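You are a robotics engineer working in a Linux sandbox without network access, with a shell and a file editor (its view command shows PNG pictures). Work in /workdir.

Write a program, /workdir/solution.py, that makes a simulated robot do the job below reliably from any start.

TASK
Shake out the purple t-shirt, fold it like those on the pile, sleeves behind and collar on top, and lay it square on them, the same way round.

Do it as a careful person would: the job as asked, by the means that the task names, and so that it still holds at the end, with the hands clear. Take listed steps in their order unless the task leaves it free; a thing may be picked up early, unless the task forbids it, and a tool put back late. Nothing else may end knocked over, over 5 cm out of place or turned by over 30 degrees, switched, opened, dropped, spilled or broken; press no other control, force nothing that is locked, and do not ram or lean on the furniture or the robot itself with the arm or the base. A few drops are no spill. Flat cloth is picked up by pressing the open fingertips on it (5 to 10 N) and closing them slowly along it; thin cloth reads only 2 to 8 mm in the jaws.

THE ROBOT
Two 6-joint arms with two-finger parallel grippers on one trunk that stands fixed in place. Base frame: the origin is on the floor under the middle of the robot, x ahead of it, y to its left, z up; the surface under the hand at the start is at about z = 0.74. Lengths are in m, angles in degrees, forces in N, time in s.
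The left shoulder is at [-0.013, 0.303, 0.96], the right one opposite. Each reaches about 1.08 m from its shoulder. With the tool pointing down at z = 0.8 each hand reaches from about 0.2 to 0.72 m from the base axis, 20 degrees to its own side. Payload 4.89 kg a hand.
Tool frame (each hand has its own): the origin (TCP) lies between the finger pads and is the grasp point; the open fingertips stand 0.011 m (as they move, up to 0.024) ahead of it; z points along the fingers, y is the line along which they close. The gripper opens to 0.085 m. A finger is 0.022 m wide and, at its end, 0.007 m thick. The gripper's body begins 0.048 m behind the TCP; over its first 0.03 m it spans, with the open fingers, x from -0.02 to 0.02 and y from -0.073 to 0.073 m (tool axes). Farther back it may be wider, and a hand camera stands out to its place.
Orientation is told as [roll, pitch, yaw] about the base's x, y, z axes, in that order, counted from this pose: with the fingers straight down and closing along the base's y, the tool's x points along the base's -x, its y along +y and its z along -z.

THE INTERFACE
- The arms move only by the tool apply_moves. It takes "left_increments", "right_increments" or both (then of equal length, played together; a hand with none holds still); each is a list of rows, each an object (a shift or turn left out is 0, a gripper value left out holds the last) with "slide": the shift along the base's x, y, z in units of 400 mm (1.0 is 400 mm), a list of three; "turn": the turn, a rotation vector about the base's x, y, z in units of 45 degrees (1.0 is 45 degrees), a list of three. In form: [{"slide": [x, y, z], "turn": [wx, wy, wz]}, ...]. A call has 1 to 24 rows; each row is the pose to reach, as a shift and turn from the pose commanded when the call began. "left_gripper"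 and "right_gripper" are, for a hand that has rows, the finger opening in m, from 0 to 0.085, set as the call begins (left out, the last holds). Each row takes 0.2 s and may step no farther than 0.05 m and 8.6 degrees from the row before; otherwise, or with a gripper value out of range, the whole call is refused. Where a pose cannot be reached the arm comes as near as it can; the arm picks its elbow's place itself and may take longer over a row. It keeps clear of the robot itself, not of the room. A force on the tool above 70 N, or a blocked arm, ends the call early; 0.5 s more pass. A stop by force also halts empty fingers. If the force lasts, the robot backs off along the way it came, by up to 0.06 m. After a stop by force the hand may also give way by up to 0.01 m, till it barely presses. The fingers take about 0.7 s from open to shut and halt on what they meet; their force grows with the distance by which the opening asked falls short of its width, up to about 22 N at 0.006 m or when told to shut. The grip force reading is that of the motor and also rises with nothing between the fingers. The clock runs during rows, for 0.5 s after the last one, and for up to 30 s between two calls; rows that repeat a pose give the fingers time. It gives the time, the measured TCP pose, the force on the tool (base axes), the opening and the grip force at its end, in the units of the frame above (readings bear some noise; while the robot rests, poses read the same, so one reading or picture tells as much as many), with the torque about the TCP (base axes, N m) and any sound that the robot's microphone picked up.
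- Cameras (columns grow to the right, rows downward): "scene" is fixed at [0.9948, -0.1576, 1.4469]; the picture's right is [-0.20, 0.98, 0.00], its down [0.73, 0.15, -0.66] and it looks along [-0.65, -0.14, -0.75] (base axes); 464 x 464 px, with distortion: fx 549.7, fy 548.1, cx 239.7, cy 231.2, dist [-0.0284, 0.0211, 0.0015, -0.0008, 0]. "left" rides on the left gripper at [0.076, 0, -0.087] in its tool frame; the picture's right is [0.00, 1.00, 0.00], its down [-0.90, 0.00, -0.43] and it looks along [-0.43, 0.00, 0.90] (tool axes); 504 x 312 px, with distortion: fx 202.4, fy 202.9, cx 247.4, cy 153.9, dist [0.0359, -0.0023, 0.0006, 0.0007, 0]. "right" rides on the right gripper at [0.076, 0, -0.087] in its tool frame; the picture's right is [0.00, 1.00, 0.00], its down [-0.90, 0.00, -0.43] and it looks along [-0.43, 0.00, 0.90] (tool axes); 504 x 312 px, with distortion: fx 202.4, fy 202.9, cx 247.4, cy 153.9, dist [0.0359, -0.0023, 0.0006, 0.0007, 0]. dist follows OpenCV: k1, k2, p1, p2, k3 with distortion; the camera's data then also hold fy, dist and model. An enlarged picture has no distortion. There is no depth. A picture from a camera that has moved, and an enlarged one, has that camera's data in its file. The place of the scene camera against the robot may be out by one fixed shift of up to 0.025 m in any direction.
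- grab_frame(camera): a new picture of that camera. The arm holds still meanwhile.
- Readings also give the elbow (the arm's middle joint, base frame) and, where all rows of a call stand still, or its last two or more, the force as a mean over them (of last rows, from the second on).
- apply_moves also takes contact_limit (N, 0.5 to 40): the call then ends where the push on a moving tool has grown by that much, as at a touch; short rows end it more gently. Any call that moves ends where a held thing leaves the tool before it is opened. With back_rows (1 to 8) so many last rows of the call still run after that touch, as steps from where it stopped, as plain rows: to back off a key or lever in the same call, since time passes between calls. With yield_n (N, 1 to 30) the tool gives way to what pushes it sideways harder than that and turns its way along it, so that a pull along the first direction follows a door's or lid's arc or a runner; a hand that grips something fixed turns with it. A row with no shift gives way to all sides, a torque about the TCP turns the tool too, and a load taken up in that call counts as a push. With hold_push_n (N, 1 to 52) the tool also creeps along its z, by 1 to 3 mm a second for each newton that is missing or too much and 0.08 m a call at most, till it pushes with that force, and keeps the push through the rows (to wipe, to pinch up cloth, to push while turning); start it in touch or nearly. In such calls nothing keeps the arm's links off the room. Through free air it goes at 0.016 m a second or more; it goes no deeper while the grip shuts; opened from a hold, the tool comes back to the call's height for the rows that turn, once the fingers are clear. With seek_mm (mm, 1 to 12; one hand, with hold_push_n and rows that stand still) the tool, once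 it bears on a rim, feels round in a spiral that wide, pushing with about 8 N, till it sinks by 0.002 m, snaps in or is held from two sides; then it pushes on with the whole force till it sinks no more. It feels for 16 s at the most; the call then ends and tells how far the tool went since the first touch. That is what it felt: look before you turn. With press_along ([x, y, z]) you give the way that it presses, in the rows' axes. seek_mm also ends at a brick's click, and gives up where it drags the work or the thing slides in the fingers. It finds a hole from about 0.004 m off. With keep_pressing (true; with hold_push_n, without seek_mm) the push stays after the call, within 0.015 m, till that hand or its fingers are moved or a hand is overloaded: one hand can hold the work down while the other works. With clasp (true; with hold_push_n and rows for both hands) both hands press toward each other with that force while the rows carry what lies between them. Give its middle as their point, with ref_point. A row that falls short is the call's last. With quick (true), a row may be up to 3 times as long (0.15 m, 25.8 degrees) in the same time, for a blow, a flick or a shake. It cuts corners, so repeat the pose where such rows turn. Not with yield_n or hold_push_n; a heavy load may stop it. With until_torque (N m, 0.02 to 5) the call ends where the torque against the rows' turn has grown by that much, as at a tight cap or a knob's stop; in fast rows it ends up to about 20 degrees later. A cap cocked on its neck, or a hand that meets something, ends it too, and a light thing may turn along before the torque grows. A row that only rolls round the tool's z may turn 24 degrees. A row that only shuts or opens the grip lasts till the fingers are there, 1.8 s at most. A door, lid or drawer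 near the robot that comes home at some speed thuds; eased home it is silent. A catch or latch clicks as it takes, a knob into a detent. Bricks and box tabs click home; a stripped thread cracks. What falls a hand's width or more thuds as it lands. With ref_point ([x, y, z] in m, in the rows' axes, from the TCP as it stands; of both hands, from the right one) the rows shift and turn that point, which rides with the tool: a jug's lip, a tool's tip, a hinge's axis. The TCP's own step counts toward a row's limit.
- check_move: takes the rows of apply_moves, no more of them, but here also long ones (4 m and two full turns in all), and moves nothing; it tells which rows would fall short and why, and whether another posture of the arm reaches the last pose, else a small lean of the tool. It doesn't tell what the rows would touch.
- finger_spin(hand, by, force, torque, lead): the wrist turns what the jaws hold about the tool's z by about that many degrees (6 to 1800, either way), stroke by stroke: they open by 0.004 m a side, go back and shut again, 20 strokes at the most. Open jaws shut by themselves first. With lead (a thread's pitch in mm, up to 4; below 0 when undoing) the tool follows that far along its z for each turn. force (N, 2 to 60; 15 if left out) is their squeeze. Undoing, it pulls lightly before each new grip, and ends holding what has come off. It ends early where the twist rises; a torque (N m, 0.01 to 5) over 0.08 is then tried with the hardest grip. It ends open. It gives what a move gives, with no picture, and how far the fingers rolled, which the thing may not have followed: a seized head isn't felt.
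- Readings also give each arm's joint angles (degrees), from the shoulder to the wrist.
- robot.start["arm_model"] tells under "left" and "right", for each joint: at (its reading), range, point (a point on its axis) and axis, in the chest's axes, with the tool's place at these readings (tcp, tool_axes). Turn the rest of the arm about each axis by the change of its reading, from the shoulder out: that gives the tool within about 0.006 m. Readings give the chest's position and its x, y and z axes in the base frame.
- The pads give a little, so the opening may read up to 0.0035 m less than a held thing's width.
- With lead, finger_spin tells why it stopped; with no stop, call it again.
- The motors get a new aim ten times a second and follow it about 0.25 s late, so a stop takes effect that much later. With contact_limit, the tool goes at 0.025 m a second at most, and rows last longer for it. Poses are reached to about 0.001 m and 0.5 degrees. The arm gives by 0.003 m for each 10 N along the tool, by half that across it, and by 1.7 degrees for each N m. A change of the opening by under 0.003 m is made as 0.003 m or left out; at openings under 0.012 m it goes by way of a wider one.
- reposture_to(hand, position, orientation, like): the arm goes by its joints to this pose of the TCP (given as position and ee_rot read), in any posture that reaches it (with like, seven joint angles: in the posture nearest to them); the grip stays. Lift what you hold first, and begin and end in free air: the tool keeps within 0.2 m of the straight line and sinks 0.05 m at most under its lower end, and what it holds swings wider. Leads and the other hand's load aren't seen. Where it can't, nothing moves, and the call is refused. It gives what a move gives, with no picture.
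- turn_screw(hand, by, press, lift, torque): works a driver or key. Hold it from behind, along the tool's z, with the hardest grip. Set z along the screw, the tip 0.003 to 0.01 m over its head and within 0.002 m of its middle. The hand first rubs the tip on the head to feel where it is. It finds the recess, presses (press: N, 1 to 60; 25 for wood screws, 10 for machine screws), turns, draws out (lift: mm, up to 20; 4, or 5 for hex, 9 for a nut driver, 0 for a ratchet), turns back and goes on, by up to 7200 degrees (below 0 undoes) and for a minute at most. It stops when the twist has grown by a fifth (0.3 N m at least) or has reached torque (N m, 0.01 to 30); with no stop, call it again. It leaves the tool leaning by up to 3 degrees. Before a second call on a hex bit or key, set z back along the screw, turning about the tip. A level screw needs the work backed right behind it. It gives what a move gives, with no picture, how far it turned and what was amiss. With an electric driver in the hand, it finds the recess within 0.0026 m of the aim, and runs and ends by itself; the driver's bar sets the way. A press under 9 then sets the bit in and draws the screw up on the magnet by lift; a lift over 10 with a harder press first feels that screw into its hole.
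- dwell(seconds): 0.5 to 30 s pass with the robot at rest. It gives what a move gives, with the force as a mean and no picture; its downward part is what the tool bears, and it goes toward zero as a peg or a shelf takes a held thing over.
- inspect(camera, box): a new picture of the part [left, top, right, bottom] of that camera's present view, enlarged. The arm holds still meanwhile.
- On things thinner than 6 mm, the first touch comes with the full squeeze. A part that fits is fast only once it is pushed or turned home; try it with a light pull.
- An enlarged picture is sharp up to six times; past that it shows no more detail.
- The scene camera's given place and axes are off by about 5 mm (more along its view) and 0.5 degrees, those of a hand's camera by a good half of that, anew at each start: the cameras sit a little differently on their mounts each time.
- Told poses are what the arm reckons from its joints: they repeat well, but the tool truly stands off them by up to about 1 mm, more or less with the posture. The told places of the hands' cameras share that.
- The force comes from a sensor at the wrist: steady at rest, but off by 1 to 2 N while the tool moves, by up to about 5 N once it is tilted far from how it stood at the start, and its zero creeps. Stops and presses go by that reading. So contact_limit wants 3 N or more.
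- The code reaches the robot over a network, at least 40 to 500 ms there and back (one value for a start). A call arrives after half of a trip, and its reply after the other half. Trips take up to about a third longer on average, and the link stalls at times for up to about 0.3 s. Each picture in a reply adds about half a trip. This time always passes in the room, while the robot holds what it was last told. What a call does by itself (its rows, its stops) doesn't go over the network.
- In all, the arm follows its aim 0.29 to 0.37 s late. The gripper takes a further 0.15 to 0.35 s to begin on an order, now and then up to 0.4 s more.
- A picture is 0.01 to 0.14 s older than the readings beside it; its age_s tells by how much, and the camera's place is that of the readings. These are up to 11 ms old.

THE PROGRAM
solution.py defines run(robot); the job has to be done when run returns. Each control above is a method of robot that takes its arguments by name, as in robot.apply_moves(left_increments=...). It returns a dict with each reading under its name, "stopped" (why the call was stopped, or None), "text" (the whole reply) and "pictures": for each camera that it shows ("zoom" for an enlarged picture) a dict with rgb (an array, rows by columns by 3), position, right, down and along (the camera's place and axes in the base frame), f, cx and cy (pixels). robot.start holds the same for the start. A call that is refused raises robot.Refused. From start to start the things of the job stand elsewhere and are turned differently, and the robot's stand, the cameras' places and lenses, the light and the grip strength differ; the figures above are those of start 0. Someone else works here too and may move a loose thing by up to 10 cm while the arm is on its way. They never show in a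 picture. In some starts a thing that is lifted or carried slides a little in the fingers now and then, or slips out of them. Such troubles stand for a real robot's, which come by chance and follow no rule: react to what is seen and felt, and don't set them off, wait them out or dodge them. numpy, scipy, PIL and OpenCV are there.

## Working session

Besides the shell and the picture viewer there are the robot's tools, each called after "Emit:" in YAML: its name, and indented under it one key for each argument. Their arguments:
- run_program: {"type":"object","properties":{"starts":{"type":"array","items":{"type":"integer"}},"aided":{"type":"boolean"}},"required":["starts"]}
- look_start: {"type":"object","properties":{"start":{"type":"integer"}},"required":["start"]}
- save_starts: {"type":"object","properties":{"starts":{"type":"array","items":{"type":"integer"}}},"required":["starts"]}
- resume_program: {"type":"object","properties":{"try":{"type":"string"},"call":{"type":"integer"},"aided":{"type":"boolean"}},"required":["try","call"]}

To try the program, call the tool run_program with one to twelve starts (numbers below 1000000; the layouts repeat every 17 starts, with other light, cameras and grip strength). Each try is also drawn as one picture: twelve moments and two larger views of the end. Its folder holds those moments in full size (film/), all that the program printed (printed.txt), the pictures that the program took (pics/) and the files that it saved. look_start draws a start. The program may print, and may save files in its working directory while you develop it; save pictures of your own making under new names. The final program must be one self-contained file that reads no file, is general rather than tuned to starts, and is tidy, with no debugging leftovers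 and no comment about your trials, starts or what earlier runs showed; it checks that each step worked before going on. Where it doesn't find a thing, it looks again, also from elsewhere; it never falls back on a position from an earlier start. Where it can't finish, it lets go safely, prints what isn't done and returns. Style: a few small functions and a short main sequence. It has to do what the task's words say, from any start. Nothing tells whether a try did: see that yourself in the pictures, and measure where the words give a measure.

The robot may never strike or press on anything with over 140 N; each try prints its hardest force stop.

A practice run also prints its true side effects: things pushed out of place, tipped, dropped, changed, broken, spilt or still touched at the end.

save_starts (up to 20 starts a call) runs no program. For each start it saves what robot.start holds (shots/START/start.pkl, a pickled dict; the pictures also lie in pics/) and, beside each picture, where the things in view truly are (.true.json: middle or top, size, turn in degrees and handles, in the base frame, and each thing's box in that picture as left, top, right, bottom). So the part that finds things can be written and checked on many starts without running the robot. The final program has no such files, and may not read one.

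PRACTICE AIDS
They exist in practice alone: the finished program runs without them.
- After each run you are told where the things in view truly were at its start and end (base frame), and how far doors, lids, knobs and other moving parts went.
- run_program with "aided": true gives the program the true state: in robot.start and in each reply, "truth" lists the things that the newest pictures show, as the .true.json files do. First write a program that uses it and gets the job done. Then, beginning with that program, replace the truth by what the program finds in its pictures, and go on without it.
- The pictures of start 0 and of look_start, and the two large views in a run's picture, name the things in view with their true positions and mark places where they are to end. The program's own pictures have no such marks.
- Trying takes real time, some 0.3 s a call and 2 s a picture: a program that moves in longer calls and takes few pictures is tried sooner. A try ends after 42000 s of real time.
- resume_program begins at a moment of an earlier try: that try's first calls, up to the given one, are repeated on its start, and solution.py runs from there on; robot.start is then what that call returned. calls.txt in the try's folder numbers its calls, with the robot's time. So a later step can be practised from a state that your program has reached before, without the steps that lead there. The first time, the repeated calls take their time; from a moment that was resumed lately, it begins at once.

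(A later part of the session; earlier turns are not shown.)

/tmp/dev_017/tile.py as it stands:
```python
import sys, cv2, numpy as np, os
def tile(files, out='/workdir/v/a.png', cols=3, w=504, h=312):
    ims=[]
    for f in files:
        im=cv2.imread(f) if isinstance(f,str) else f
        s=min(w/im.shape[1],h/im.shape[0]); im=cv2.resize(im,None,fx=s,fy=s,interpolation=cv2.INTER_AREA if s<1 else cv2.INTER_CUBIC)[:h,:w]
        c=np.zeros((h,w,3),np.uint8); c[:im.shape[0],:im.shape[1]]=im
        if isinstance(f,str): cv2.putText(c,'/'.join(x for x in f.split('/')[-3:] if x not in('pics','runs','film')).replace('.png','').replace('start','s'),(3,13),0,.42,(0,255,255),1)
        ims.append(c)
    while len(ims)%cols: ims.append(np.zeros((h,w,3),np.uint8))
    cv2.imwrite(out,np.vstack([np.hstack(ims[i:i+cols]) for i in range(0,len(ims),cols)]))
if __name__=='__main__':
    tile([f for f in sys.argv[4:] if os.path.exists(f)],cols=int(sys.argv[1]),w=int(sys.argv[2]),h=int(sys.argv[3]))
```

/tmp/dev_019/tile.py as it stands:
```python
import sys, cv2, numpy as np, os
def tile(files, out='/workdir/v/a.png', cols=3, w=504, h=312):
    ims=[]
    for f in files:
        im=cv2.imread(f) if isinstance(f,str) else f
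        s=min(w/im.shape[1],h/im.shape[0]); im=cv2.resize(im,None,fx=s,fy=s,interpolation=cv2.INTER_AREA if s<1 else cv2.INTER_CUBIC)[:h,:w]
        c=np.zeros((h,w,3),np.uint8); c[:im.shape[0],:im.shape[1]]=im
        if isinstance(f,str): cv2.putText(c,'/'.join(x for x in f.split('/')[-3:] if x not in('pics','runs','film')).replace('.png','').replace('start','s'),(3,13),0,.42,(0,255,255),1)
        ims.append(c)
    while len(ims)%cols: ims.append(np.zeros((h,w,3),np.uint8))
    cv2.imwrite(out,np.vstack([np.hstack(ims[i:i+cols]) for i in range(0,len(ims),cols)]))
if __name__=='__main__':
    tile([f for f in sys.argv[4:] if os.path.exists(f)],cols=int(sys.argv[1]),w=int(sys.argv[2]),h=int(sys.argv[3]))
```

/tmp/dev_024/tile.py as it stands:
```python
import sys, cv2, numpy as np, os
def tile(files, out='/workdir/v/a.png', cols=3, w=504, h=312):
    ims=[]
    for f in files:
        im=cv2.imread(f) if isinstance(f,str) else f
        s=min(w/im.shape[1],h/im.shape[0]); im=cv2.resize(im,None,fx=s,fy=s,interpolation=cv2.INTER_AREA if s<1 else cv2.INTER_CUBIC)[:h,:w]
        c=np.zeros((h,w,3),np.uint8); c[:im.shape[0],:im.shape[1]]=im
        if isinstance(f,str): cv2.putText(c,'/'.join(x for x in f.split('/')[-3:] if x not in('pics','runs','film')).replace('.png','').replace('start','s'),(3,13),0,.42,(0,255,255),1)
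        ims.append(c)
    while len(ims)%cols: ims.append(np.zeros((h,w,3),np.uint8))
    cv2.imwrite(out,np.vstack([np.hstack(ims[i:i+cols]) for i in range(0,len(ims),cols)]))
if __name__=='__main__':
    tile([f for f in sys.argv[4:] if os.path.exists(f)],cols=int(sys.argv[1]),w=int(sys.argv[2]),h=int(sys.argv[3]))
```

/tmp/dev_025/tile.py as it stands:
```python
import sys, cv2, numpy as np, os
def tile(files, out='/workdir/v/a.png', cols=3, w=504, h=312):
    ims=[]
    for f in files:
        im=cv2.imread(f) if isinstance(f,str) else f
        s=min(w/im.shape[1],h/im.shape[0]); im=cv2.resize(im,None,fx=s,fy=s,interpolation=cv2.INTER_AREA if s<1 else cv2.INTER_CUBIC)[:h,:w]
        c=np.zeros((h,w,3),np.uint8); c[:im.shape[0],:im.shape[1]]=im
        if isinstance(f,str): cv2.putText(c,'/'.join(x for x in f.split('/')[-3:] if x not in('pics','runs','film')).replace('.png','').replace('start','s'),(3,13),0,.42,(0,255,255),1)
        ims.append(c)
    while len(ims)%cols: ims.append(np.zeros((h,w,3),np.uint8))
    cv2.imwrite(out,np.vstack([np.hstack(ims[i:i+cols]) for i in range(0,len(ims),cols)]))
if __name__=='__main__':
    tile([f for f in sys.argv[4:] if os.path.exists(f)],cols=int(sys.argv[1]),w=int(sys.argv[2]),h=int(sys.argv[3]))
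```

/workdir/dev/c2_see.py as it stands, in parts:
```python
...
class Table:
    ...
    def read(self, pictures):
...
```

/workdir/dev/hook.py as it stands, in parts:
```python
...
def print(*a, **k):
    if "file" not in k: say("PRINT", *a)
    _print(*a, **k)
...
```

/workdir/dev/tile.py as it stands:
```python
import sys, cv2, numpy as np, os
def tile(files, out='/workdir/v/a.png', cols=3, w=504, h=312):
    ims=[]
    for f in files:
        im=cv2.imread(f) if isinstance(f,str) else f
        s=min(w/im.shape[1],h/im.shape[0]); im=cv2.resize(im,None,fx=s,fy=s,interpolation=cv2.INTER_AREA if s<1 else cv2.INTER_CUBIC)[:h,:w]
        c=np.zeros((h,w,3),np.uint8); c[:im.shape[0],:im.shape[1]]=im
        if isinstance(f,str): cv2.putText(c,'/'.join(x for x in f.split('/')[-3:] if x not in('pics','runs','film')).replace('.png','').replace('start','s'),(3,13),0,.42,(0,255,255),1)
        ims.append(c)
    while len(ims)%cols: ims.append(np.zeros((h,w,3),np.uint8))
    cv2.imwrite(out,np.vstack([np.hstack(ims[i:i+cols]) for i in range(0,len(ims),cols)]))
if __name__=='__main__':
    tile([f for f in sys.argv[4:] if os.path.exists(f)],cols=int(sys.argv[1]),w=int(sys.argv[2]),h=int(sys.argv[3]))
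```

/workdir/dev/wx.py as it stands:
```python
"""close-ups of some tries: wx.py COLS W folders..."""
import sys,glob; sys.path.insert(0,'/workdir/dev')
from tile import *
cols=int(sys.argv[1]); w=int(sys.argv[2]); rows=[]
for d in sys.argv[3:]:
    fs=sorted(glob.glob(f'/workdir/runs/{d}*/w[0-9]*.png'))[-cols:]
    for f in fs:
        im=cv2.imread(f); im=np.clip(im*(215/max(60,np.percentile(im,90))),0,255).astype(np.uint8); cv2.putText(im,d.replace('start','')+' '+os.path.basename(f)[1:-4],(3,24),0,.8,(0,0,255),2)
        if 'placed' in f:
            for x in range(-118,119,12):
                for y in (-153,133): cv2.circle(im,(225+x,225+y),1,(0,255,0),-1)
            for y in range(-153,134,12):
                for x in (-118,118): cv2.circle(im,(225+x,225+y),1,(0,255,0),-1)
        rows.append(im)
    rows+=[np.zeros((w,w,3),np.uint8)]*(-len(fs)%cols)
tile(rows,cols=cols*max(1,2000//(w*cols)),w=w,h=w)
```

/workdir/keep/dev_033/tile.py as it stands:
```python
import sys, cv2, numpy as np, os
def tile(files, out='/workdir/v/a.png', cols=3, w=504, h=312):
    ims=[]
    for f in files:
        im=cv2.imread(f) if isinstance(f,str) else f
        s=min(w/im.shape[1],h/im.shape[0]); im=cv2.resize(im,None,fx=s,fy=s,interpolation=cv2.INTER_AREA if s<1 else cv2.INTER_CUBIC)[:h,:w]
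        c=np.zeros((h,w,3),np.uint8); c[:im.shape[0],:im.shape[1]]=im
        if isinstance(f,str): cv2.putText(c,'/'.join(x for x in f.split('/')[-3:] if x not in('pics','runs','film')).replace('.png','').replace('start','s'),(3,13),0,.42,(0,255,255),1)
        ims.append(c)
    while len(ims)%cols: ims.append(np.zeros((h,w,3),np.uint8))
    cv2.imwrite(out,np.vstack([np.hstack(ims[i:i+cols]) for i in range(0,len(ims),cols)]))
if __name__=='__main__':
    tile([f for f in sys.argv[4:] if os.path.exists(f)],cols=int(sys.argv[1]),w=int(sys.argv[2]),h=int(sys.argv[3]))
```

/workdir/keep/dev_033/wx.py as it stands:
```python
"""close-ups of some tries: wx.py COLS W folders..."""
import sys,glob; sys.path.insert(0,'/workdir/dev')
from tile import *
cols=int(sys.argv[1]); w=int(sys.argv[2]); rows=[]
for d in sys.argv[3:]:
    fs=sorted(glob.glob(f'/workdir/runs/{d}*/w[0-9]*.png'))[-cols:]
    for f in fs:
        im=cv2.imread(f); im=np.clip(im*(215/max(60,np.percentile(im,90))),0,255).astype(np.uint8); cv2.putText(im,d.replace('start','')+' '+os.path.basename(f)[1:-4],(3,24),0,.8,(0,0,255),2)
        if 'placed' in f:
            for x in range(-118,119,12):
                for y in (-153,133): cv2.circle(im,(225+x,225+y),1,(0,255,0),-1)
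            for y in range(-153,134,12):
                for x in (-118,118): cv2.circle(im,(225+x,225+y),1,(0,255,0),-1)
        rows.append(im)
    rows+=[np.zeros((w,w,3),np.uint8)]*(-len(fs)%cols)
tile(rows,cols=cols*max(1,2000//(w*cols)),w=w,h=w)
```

```bash
cd /workdir; python3 dev/wx.py 7 280 033_start65 033_start67 033_start70 033_start71 033_start72 033_start73
```

```text
(no output)
```

View /workdir/v/a.png

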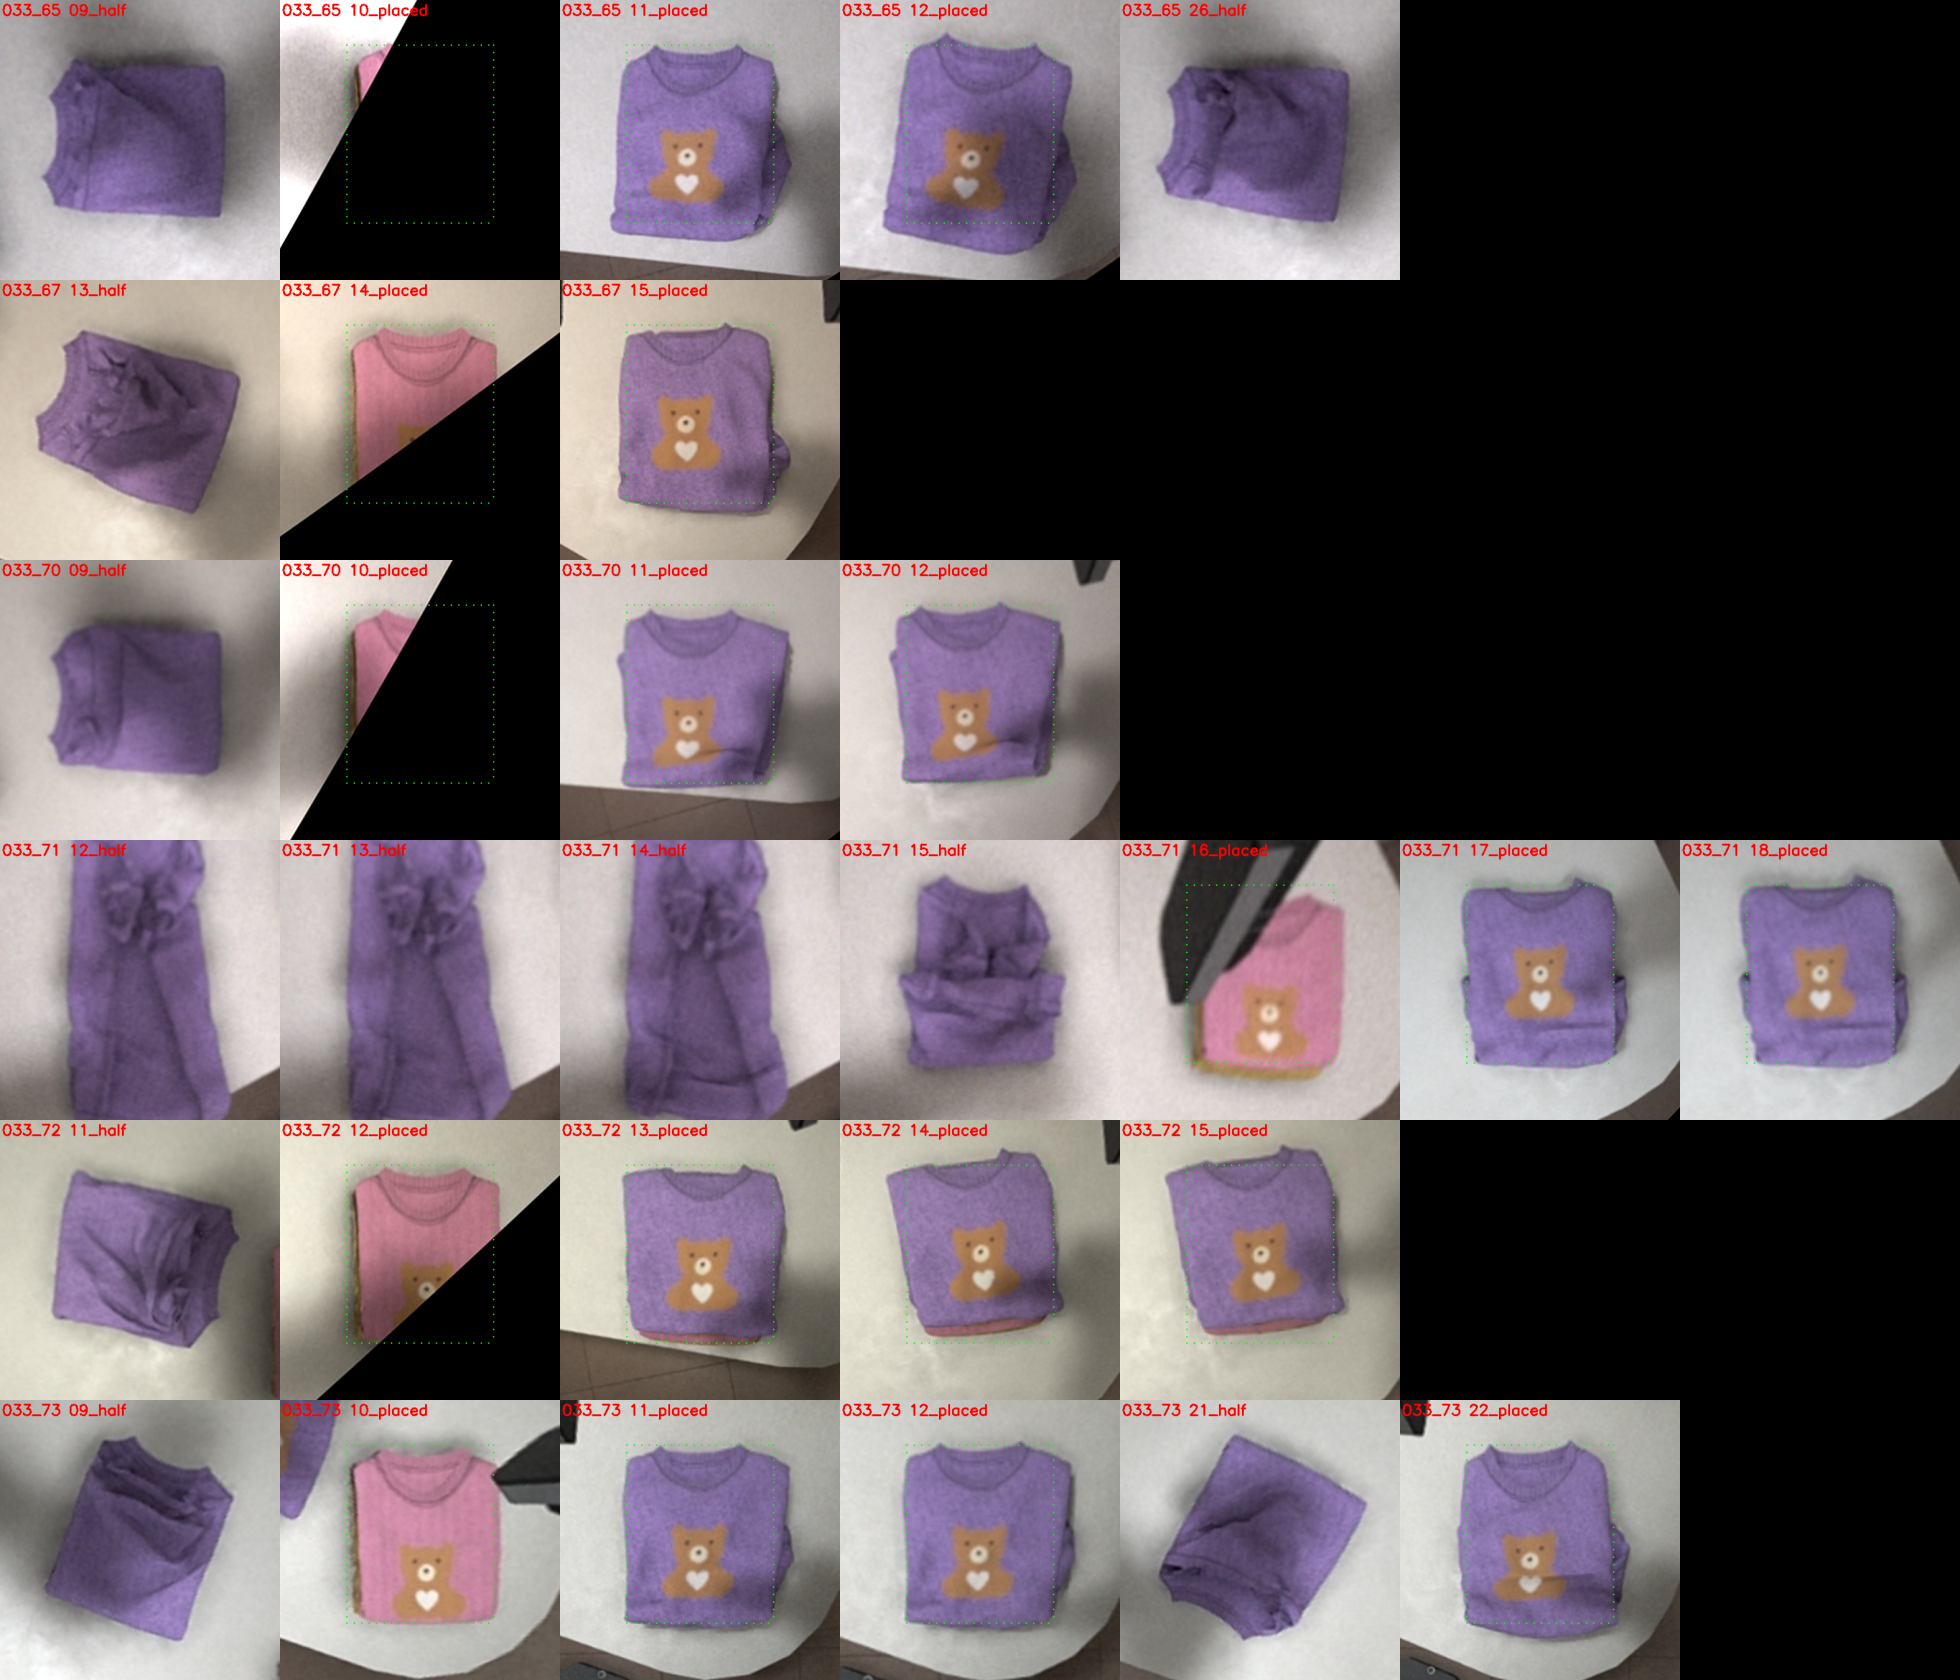

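```bash
cd /workdir; python3 dev/wx.py 7 280 033_start75 033_start76 033_start77 033_start78 033_start79
```

```text
(no output)
```

View /workdir/v/a.png

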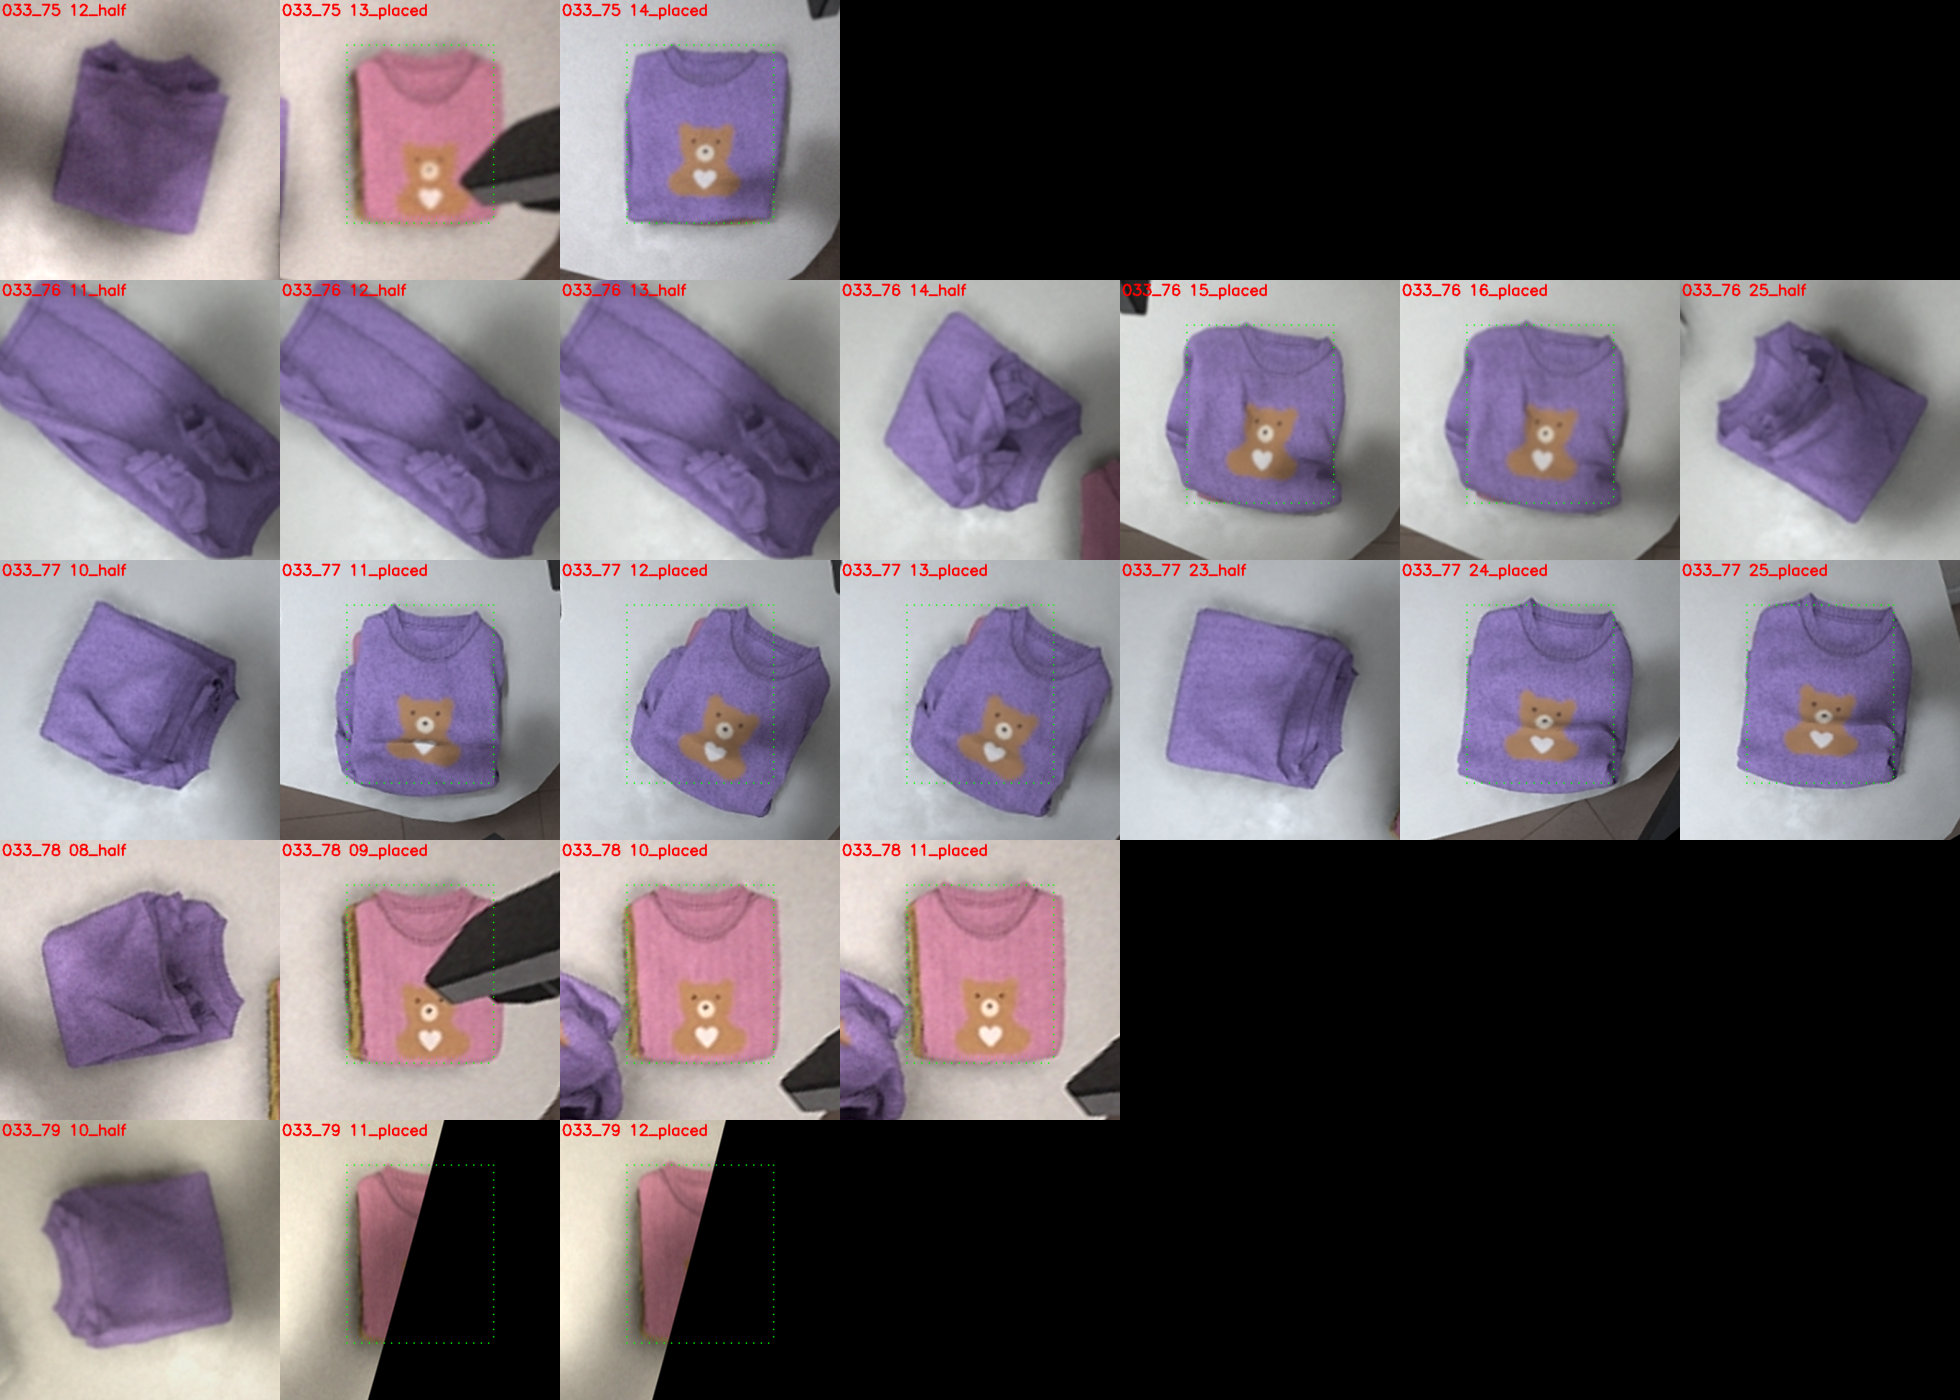

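```bash
cd /workdir; grep -m3 "see purple" runs/033_start73/log.txt | tail -1 | cut -c1-900; cat > dev/t_corn.py <<'E'
import re,sys,ast,glob,numpy as np
for f in sorted(glob.glob(f'/workdir/runs/{sys.argv[1]}*/log.txt')):
    L=open(f).read().split('\n'); tag=''; print(f.split('/')[3])
    for i,l in enumerate(L):
        m=re.match(r'\s*[\d.]+ (\w+) call',l)
        if m: tag=m[1]
        if 'see purple' in l and tag in('fold_in_half','lay_on_pile','push_pile') and '{' in l:
            t=[ast.literal_eval(x) for x in re.findall(r'\{[^{}]*\}',l)]; t=[x for x in t if 'own_corners' in x or 'neck' in x or any('own' in k for k in x)]
            r=[x for x in L[i+1:i+9] if '  rect' in x]
            if tag=='fold_in_half': r=r[1:]
            if not t or not r: continue
            t=t[0]; a=list(map(float,re.findall(r'-?\d+\.\d+',r[0]))); o=np.array(a[1:3]); h=np.radians(a[3]); Y=np.array([np.cos(h),np.sin(h)]); X=np.array([-Y[1],Y[0]])
            loc=lambda p:[int(round(1000*v)) for v in ((np.array(p[:2])-o)@X,(np.array(p[:2])-o)@Y,p[2]-.74)]
            ks=[k for k in t if 'own' in k][0]; nk=[k for k in t if 'neck' in k or 'top_edge' in k]
            print('  ',l[:6],l.split()[3],tag[:7],'size',a[4:6],'hem',[loc(p) for p in t[ks][:2]],'sleeves',[loc(p) for p in t[ks][2:]],'neck',[loc(t[k]) for k in nk],'top',round(t.get('top_z',0)-.74,3))
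E
python3 dev/t_corn.py 033
```

```text
  73.2   see purple 3 call 24 [0.654, 0.098] area 0.0532 emblem 0 whole True {'centre': [0.654, 0.11, 0.753], 'corners': [[0.83, 0.261, 0.757], [0.78, 0.307, 0.747], [0.5, 0.006, 0.746], [0.607, -0.088, 0.742]], 'top_z': 0.785, 'own_corners': [[0.555, -0.065, 0.742], [0.556, 0.103, 0.756], [0.798, 0.284, 0.755], [0.509, 0.017, 0.741]], 'lies_open': 0.38, 'neck': [0.666, 0.197, 0.756]}
033_start65
    216.1 9 fold_in size [0.19, 0.216] hem [[-56, 101, 14], [46, 84, 15]] sleeves [[19, 30, 20], [-23, -16, 32]] neck [[4, 111, 2]] top 0.044
    277.7 10 lay_on_ size [0.201, 0.23] hem [[72, 60, 9], [-87, 35, 14]] sleeves [[-25, 35, 1], [13, -2, 5]] neck [[8, 115, 3]] top 0.053
    329.8 11 push_pi size [0.21, 0.237] hem [[54, 42, 46], [-109, 14, 30]] sleeves [[-20, 45, 43], [7, -1, 47]] neck [[5, 120, 43]] top 0.088
    669.0 26 fold_in size [0.186, 0.224] hem [[-57, 82, 27], [55, 58, 11]] sleeves [[-40, 7, 16], [-47, 21, 22]] neck [[-5, 113, 6]] top 0.067
033_start67
    388.4 13 fold_in size [0.181, 0.222] hem [[-68, 74, 36], [78, 63, 17]] sleeves [[64, 36, 12], [-49, 7, 14]] neck [[-11, 111, 2]] top 0.064
    461.6 14 lay_on_ size [0.214, 0.215] hem [[119, 46, 2], [-101, 16, 5]] sleeves [[-53, 23, 1], [58, 18, 7]] neck [[13, 105, 3]] top 0.057
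    511.7 15 lay_on_ size [0.199, 0.227] hem [[64, 80, 49], [-109, -32, 2]] sleeves [[-64, 31, 43], [43, 36, 58]] neck [[7, 127, 35]] top 0.078
033_start68
033_start70
    260.4 9 fold_in size [0.182, 0.207] hem [[-36, 95, 16], [33, 84, 9]] sleeves [[42, 9, 12], [-34, 14, 15]] neck [[-3, 103, 2]] top 0.044
    327.5 10 lay_on_ size [0.177, 0.219] hem [[51, 79, 4], [-46, 64, 9]] sleeves [[-51, 21, 12], [39, 32, 11]] neck [[9, 114, 2]] top 0.039
    406.7 11 push_pi size [0.202, 0.216] hem [[58, 81, 44], [-95, 70, 45]] sleeves [[-77, 49, 50], [42, 35, 51]] neck [[17, 113, 43]] top 0.084
    437.9 12 push_pi size [0.202, 0.216] hem [[57, 80, 44], [-96, 68, 45]] sleeves [[-79, 46, 50], [39, 34, 51]] neck [[15, 112, 43]] top 0.084
033_start71
    357.8 15 fold_in size [0.186, 0.225] hem [[-62, -40, 44], [78, -27, 38]] sleeves [[48, 25, 25], [-31, 8, 36]] neck [[3, 121, 2]] top 0.048
    425.4 16 lay_on_ size [0.185, 0.229] hem [[83, 39, 7], [-95, 20, 8]] sleeves [[-36, 29, 1], [22, 32, 1]] neck [[5, 100, 2]] top 0.054
    478.2 17 lay_on_ size [0.195, 0.225] hem [[110, 14, 3], [-106, -11, 30]] sleeves [[-40, 38, 43], [15, 49, 43]] neck [[7, 117, 23]] top 0.085
033_start72
    291.8 11 fold_in size [0.185, 0.211] hem [[-50, 67, 43], [47, 62, 30]] sleeves [[9, 40, 5], [-47, -6, 17]] neck [[6, 104, 2]] top 0.049
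    353.8 12 lay_on_ size [0.191, 0.207] hem [[73, 75, 6], [-45, 49, 8]] sleeves [[-7, 63, 28], [43, 17, 19]] neck [[-5, 88, 2]] top 0.044
    413.8 13 push_pi size [0.197, 0.208] hem [[75, 93, 50], [-61, 67, 56]] sleeves [[-7, 63, 66], [50, 20, 51]] neck [[1, 119, 33]] top 0.08
    433.8 14 push_pi size [0.196, 0.207] hem [[73, 95, 50], [-63, 67, 56]] sleeves [[-9, 63, 66], [49, 22, 51]] neck [[-2, 119, 32]] top 0.08
033_start73
    243.0 9 fold_in size [0.181, 0.213] hem [[-39, 89, 11], [67, 85, 17]] sleeves [[31, -4, 11], [-45, 16, 15]] neck [[6, 108, 2]] top 0.05
    295.9 10 lay_on_ size [0.186, 0.223] hem [[49, 66, 7], [-87, 59, 11]] sleeves [[-24, 19, 16], [48, 11, 18]] neck [[8, 113, 6]] top 0.039
    338.1 11 lay_on_ size [0.205, 0.222] hem [[54, 68, 47], [-99, 22, 2]] sleeves [[-17, 40, 52], [58, 13, 58]] neck [[16, 120, 43]] top 0.078
    586.0 21 fold_in size [0.191, 0.219] hem [[-89, 70, 30], [52, 73, 28]] sleeves [[-28, 11, 10], [33, 11, 23]] neck [[-11, 110, 2]] top 0.049
    623.8 22 lay_on_ size [0.201, 0.234] hem [[94, 39, 20], [-100, 33, 19]] sleeves [[23, 28, 57], [-24, 12, 47]] neck [[12, 124, 43]] top 0.093
033_start75
    391.2 12 fold_in size [0.186, 0.212] hem [[-44, 84, 10], [58, 92, 18]] sleeves [[63, 41, 17], [-30, 22, 12]] neck [[10, 112, 2]] top 0.046
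    461.7 13 lay_on_ size [0.186, 0.216] hem [[52, 69, 5], [-79, 65, 11]] sleeves [[-72, 42, 15], [29, 34, 15]] neck [[-18, 108, 2]] top 0.037
    501.2 14 lay_on_ size [0.197, 0.217] hem [[42, 60, 53], [-50, 91, 49]] sleeves [[-50, 63, 53], [36, 31, 58]] neck [[-5, 118, 43]] top 0.075
033_start76
    315.0 14 fold_in size [0.197, 0.214] hem [[-34, 29, 54], [48, 43, 59]] sleeves [[38, -26, 21], [-21, -37, 18]] neck [[9, 104, 2]] top 0.062
    361.5 15 lay_on_ size [0.213, 0.222] hem [[90, 64, 43], [-66, 56, 47]] sleeves [[-41, -30, 54], [31, 1, 51]] neck [[-18, 118, 43]] top 0.085
    677.2 25 fold_in size [0.182, 0.222] hem [[-49, 68, 33], [38, 68, 18]] sleeves [[-30, 21, 9], [-6, -11, 22]] neck [[3, 112, 2]] top 0.065
033_start77
    246.1 10 fold_in size [0.193, 0.211] hem [[-53, 73, 37], [22, 85, 11]] sleeves [[15, -19, 10], [-54, -8, 21]] neck [[5, 97, 4]] top 0.055
    300.5 11 push_pi size [0.205, 0.228] hem [[109, 40, 2], [-61, 70, 49]] sleeves [[-13, -4, 57], [49, 17, 46]] neck [[-4, 121, 43]] top 0.089
    314.1 12 push_pi size [0.205, 0.231] hem [[113, 33, 2], [-56, 72, 47]] sleeves [[-11, -5, 57], [52, 14, 46]] neck [[4, 120, 43]] top 0.086
    588.1 23 fold_in size [0.199, 0.212] hem [[-23, 71, 11], [56, 93, 11]] sleeves [[-23, -6, 25], [16, 25, 10]] neck [[16, 99, 3]] top 0.042
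    645.5 24 push_pi size [0.205, 0.232] hem [[68, 62, 43], [-76, 65, 40]] sleeves [[26, 2, 55], [-4, 43, 52]] neck [[-11, 119, 43]] top 0.094
    658.0 25 push_pi size [0.205, 0.231] hem [[69, 64, 43], [-76, 65, 40]] sleeves [[26, 3, 55], [-4, 44, 52]] neck [[-12, 120, 43]] top 0.093
033_start78
    235.5 8 fold_in size [0.195, 0.228] hem [[-52, 72, 29], [62, 67, 31]] sleeves [[71, 34, 1], [-28, 28, 15]] neck [[-4, 121, 2]] top 0.056
    304.2 9 lay_on_ size [0.214, 0.227] hem [[66, 53, 8], [-87, 19, 2]] sleeves [[-84, 48, 33], [29, 33, 11]] neck [[19, 88, 2]] top 0.054
    376.9 10 lay_on_ size [0.225, 0.236] hem [[59, 53, 14], [-112, -14, -23]] sleeves [[-90, 116, 25], [14, 57, 1]] neck [[37, 87, 8]] top 0.057
033_start79
    248.5 10 fold_in size [0.199, 0.213] hem [[-73, 92, 16], [82, 78, 19]] sleeves [[-11, 32, 22], [-44, 4, 19]] neck [[-14, 108, 2]] top 0.046
    310.3 11 lay_on_ size [0.218, 0.219] hem [[102, 72, 9], [-98, 46, 7]] sleeves [[9, 45, 3], [59, 17, 11]] neck [[27, 111, 8]] top 0.043
```

```bash
cd /workdir; python3 - <<'E'
import sys,glob; sys.path.insert(0,'dev')
from tile import *
ims=[]
for f in sorted(glob.glob('runs/032_start108/p0*.png'),key=lambda f:int(f.split('_')[-2])):
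    im=cv2.imread(f); cv2.putText(im,f.split('/')[-1],(3,24),0,.8,(0,0,255),2); ims.append(im)
tile(ims,cols=3,w=600,h=420)
E
```

```text
(no output)
```

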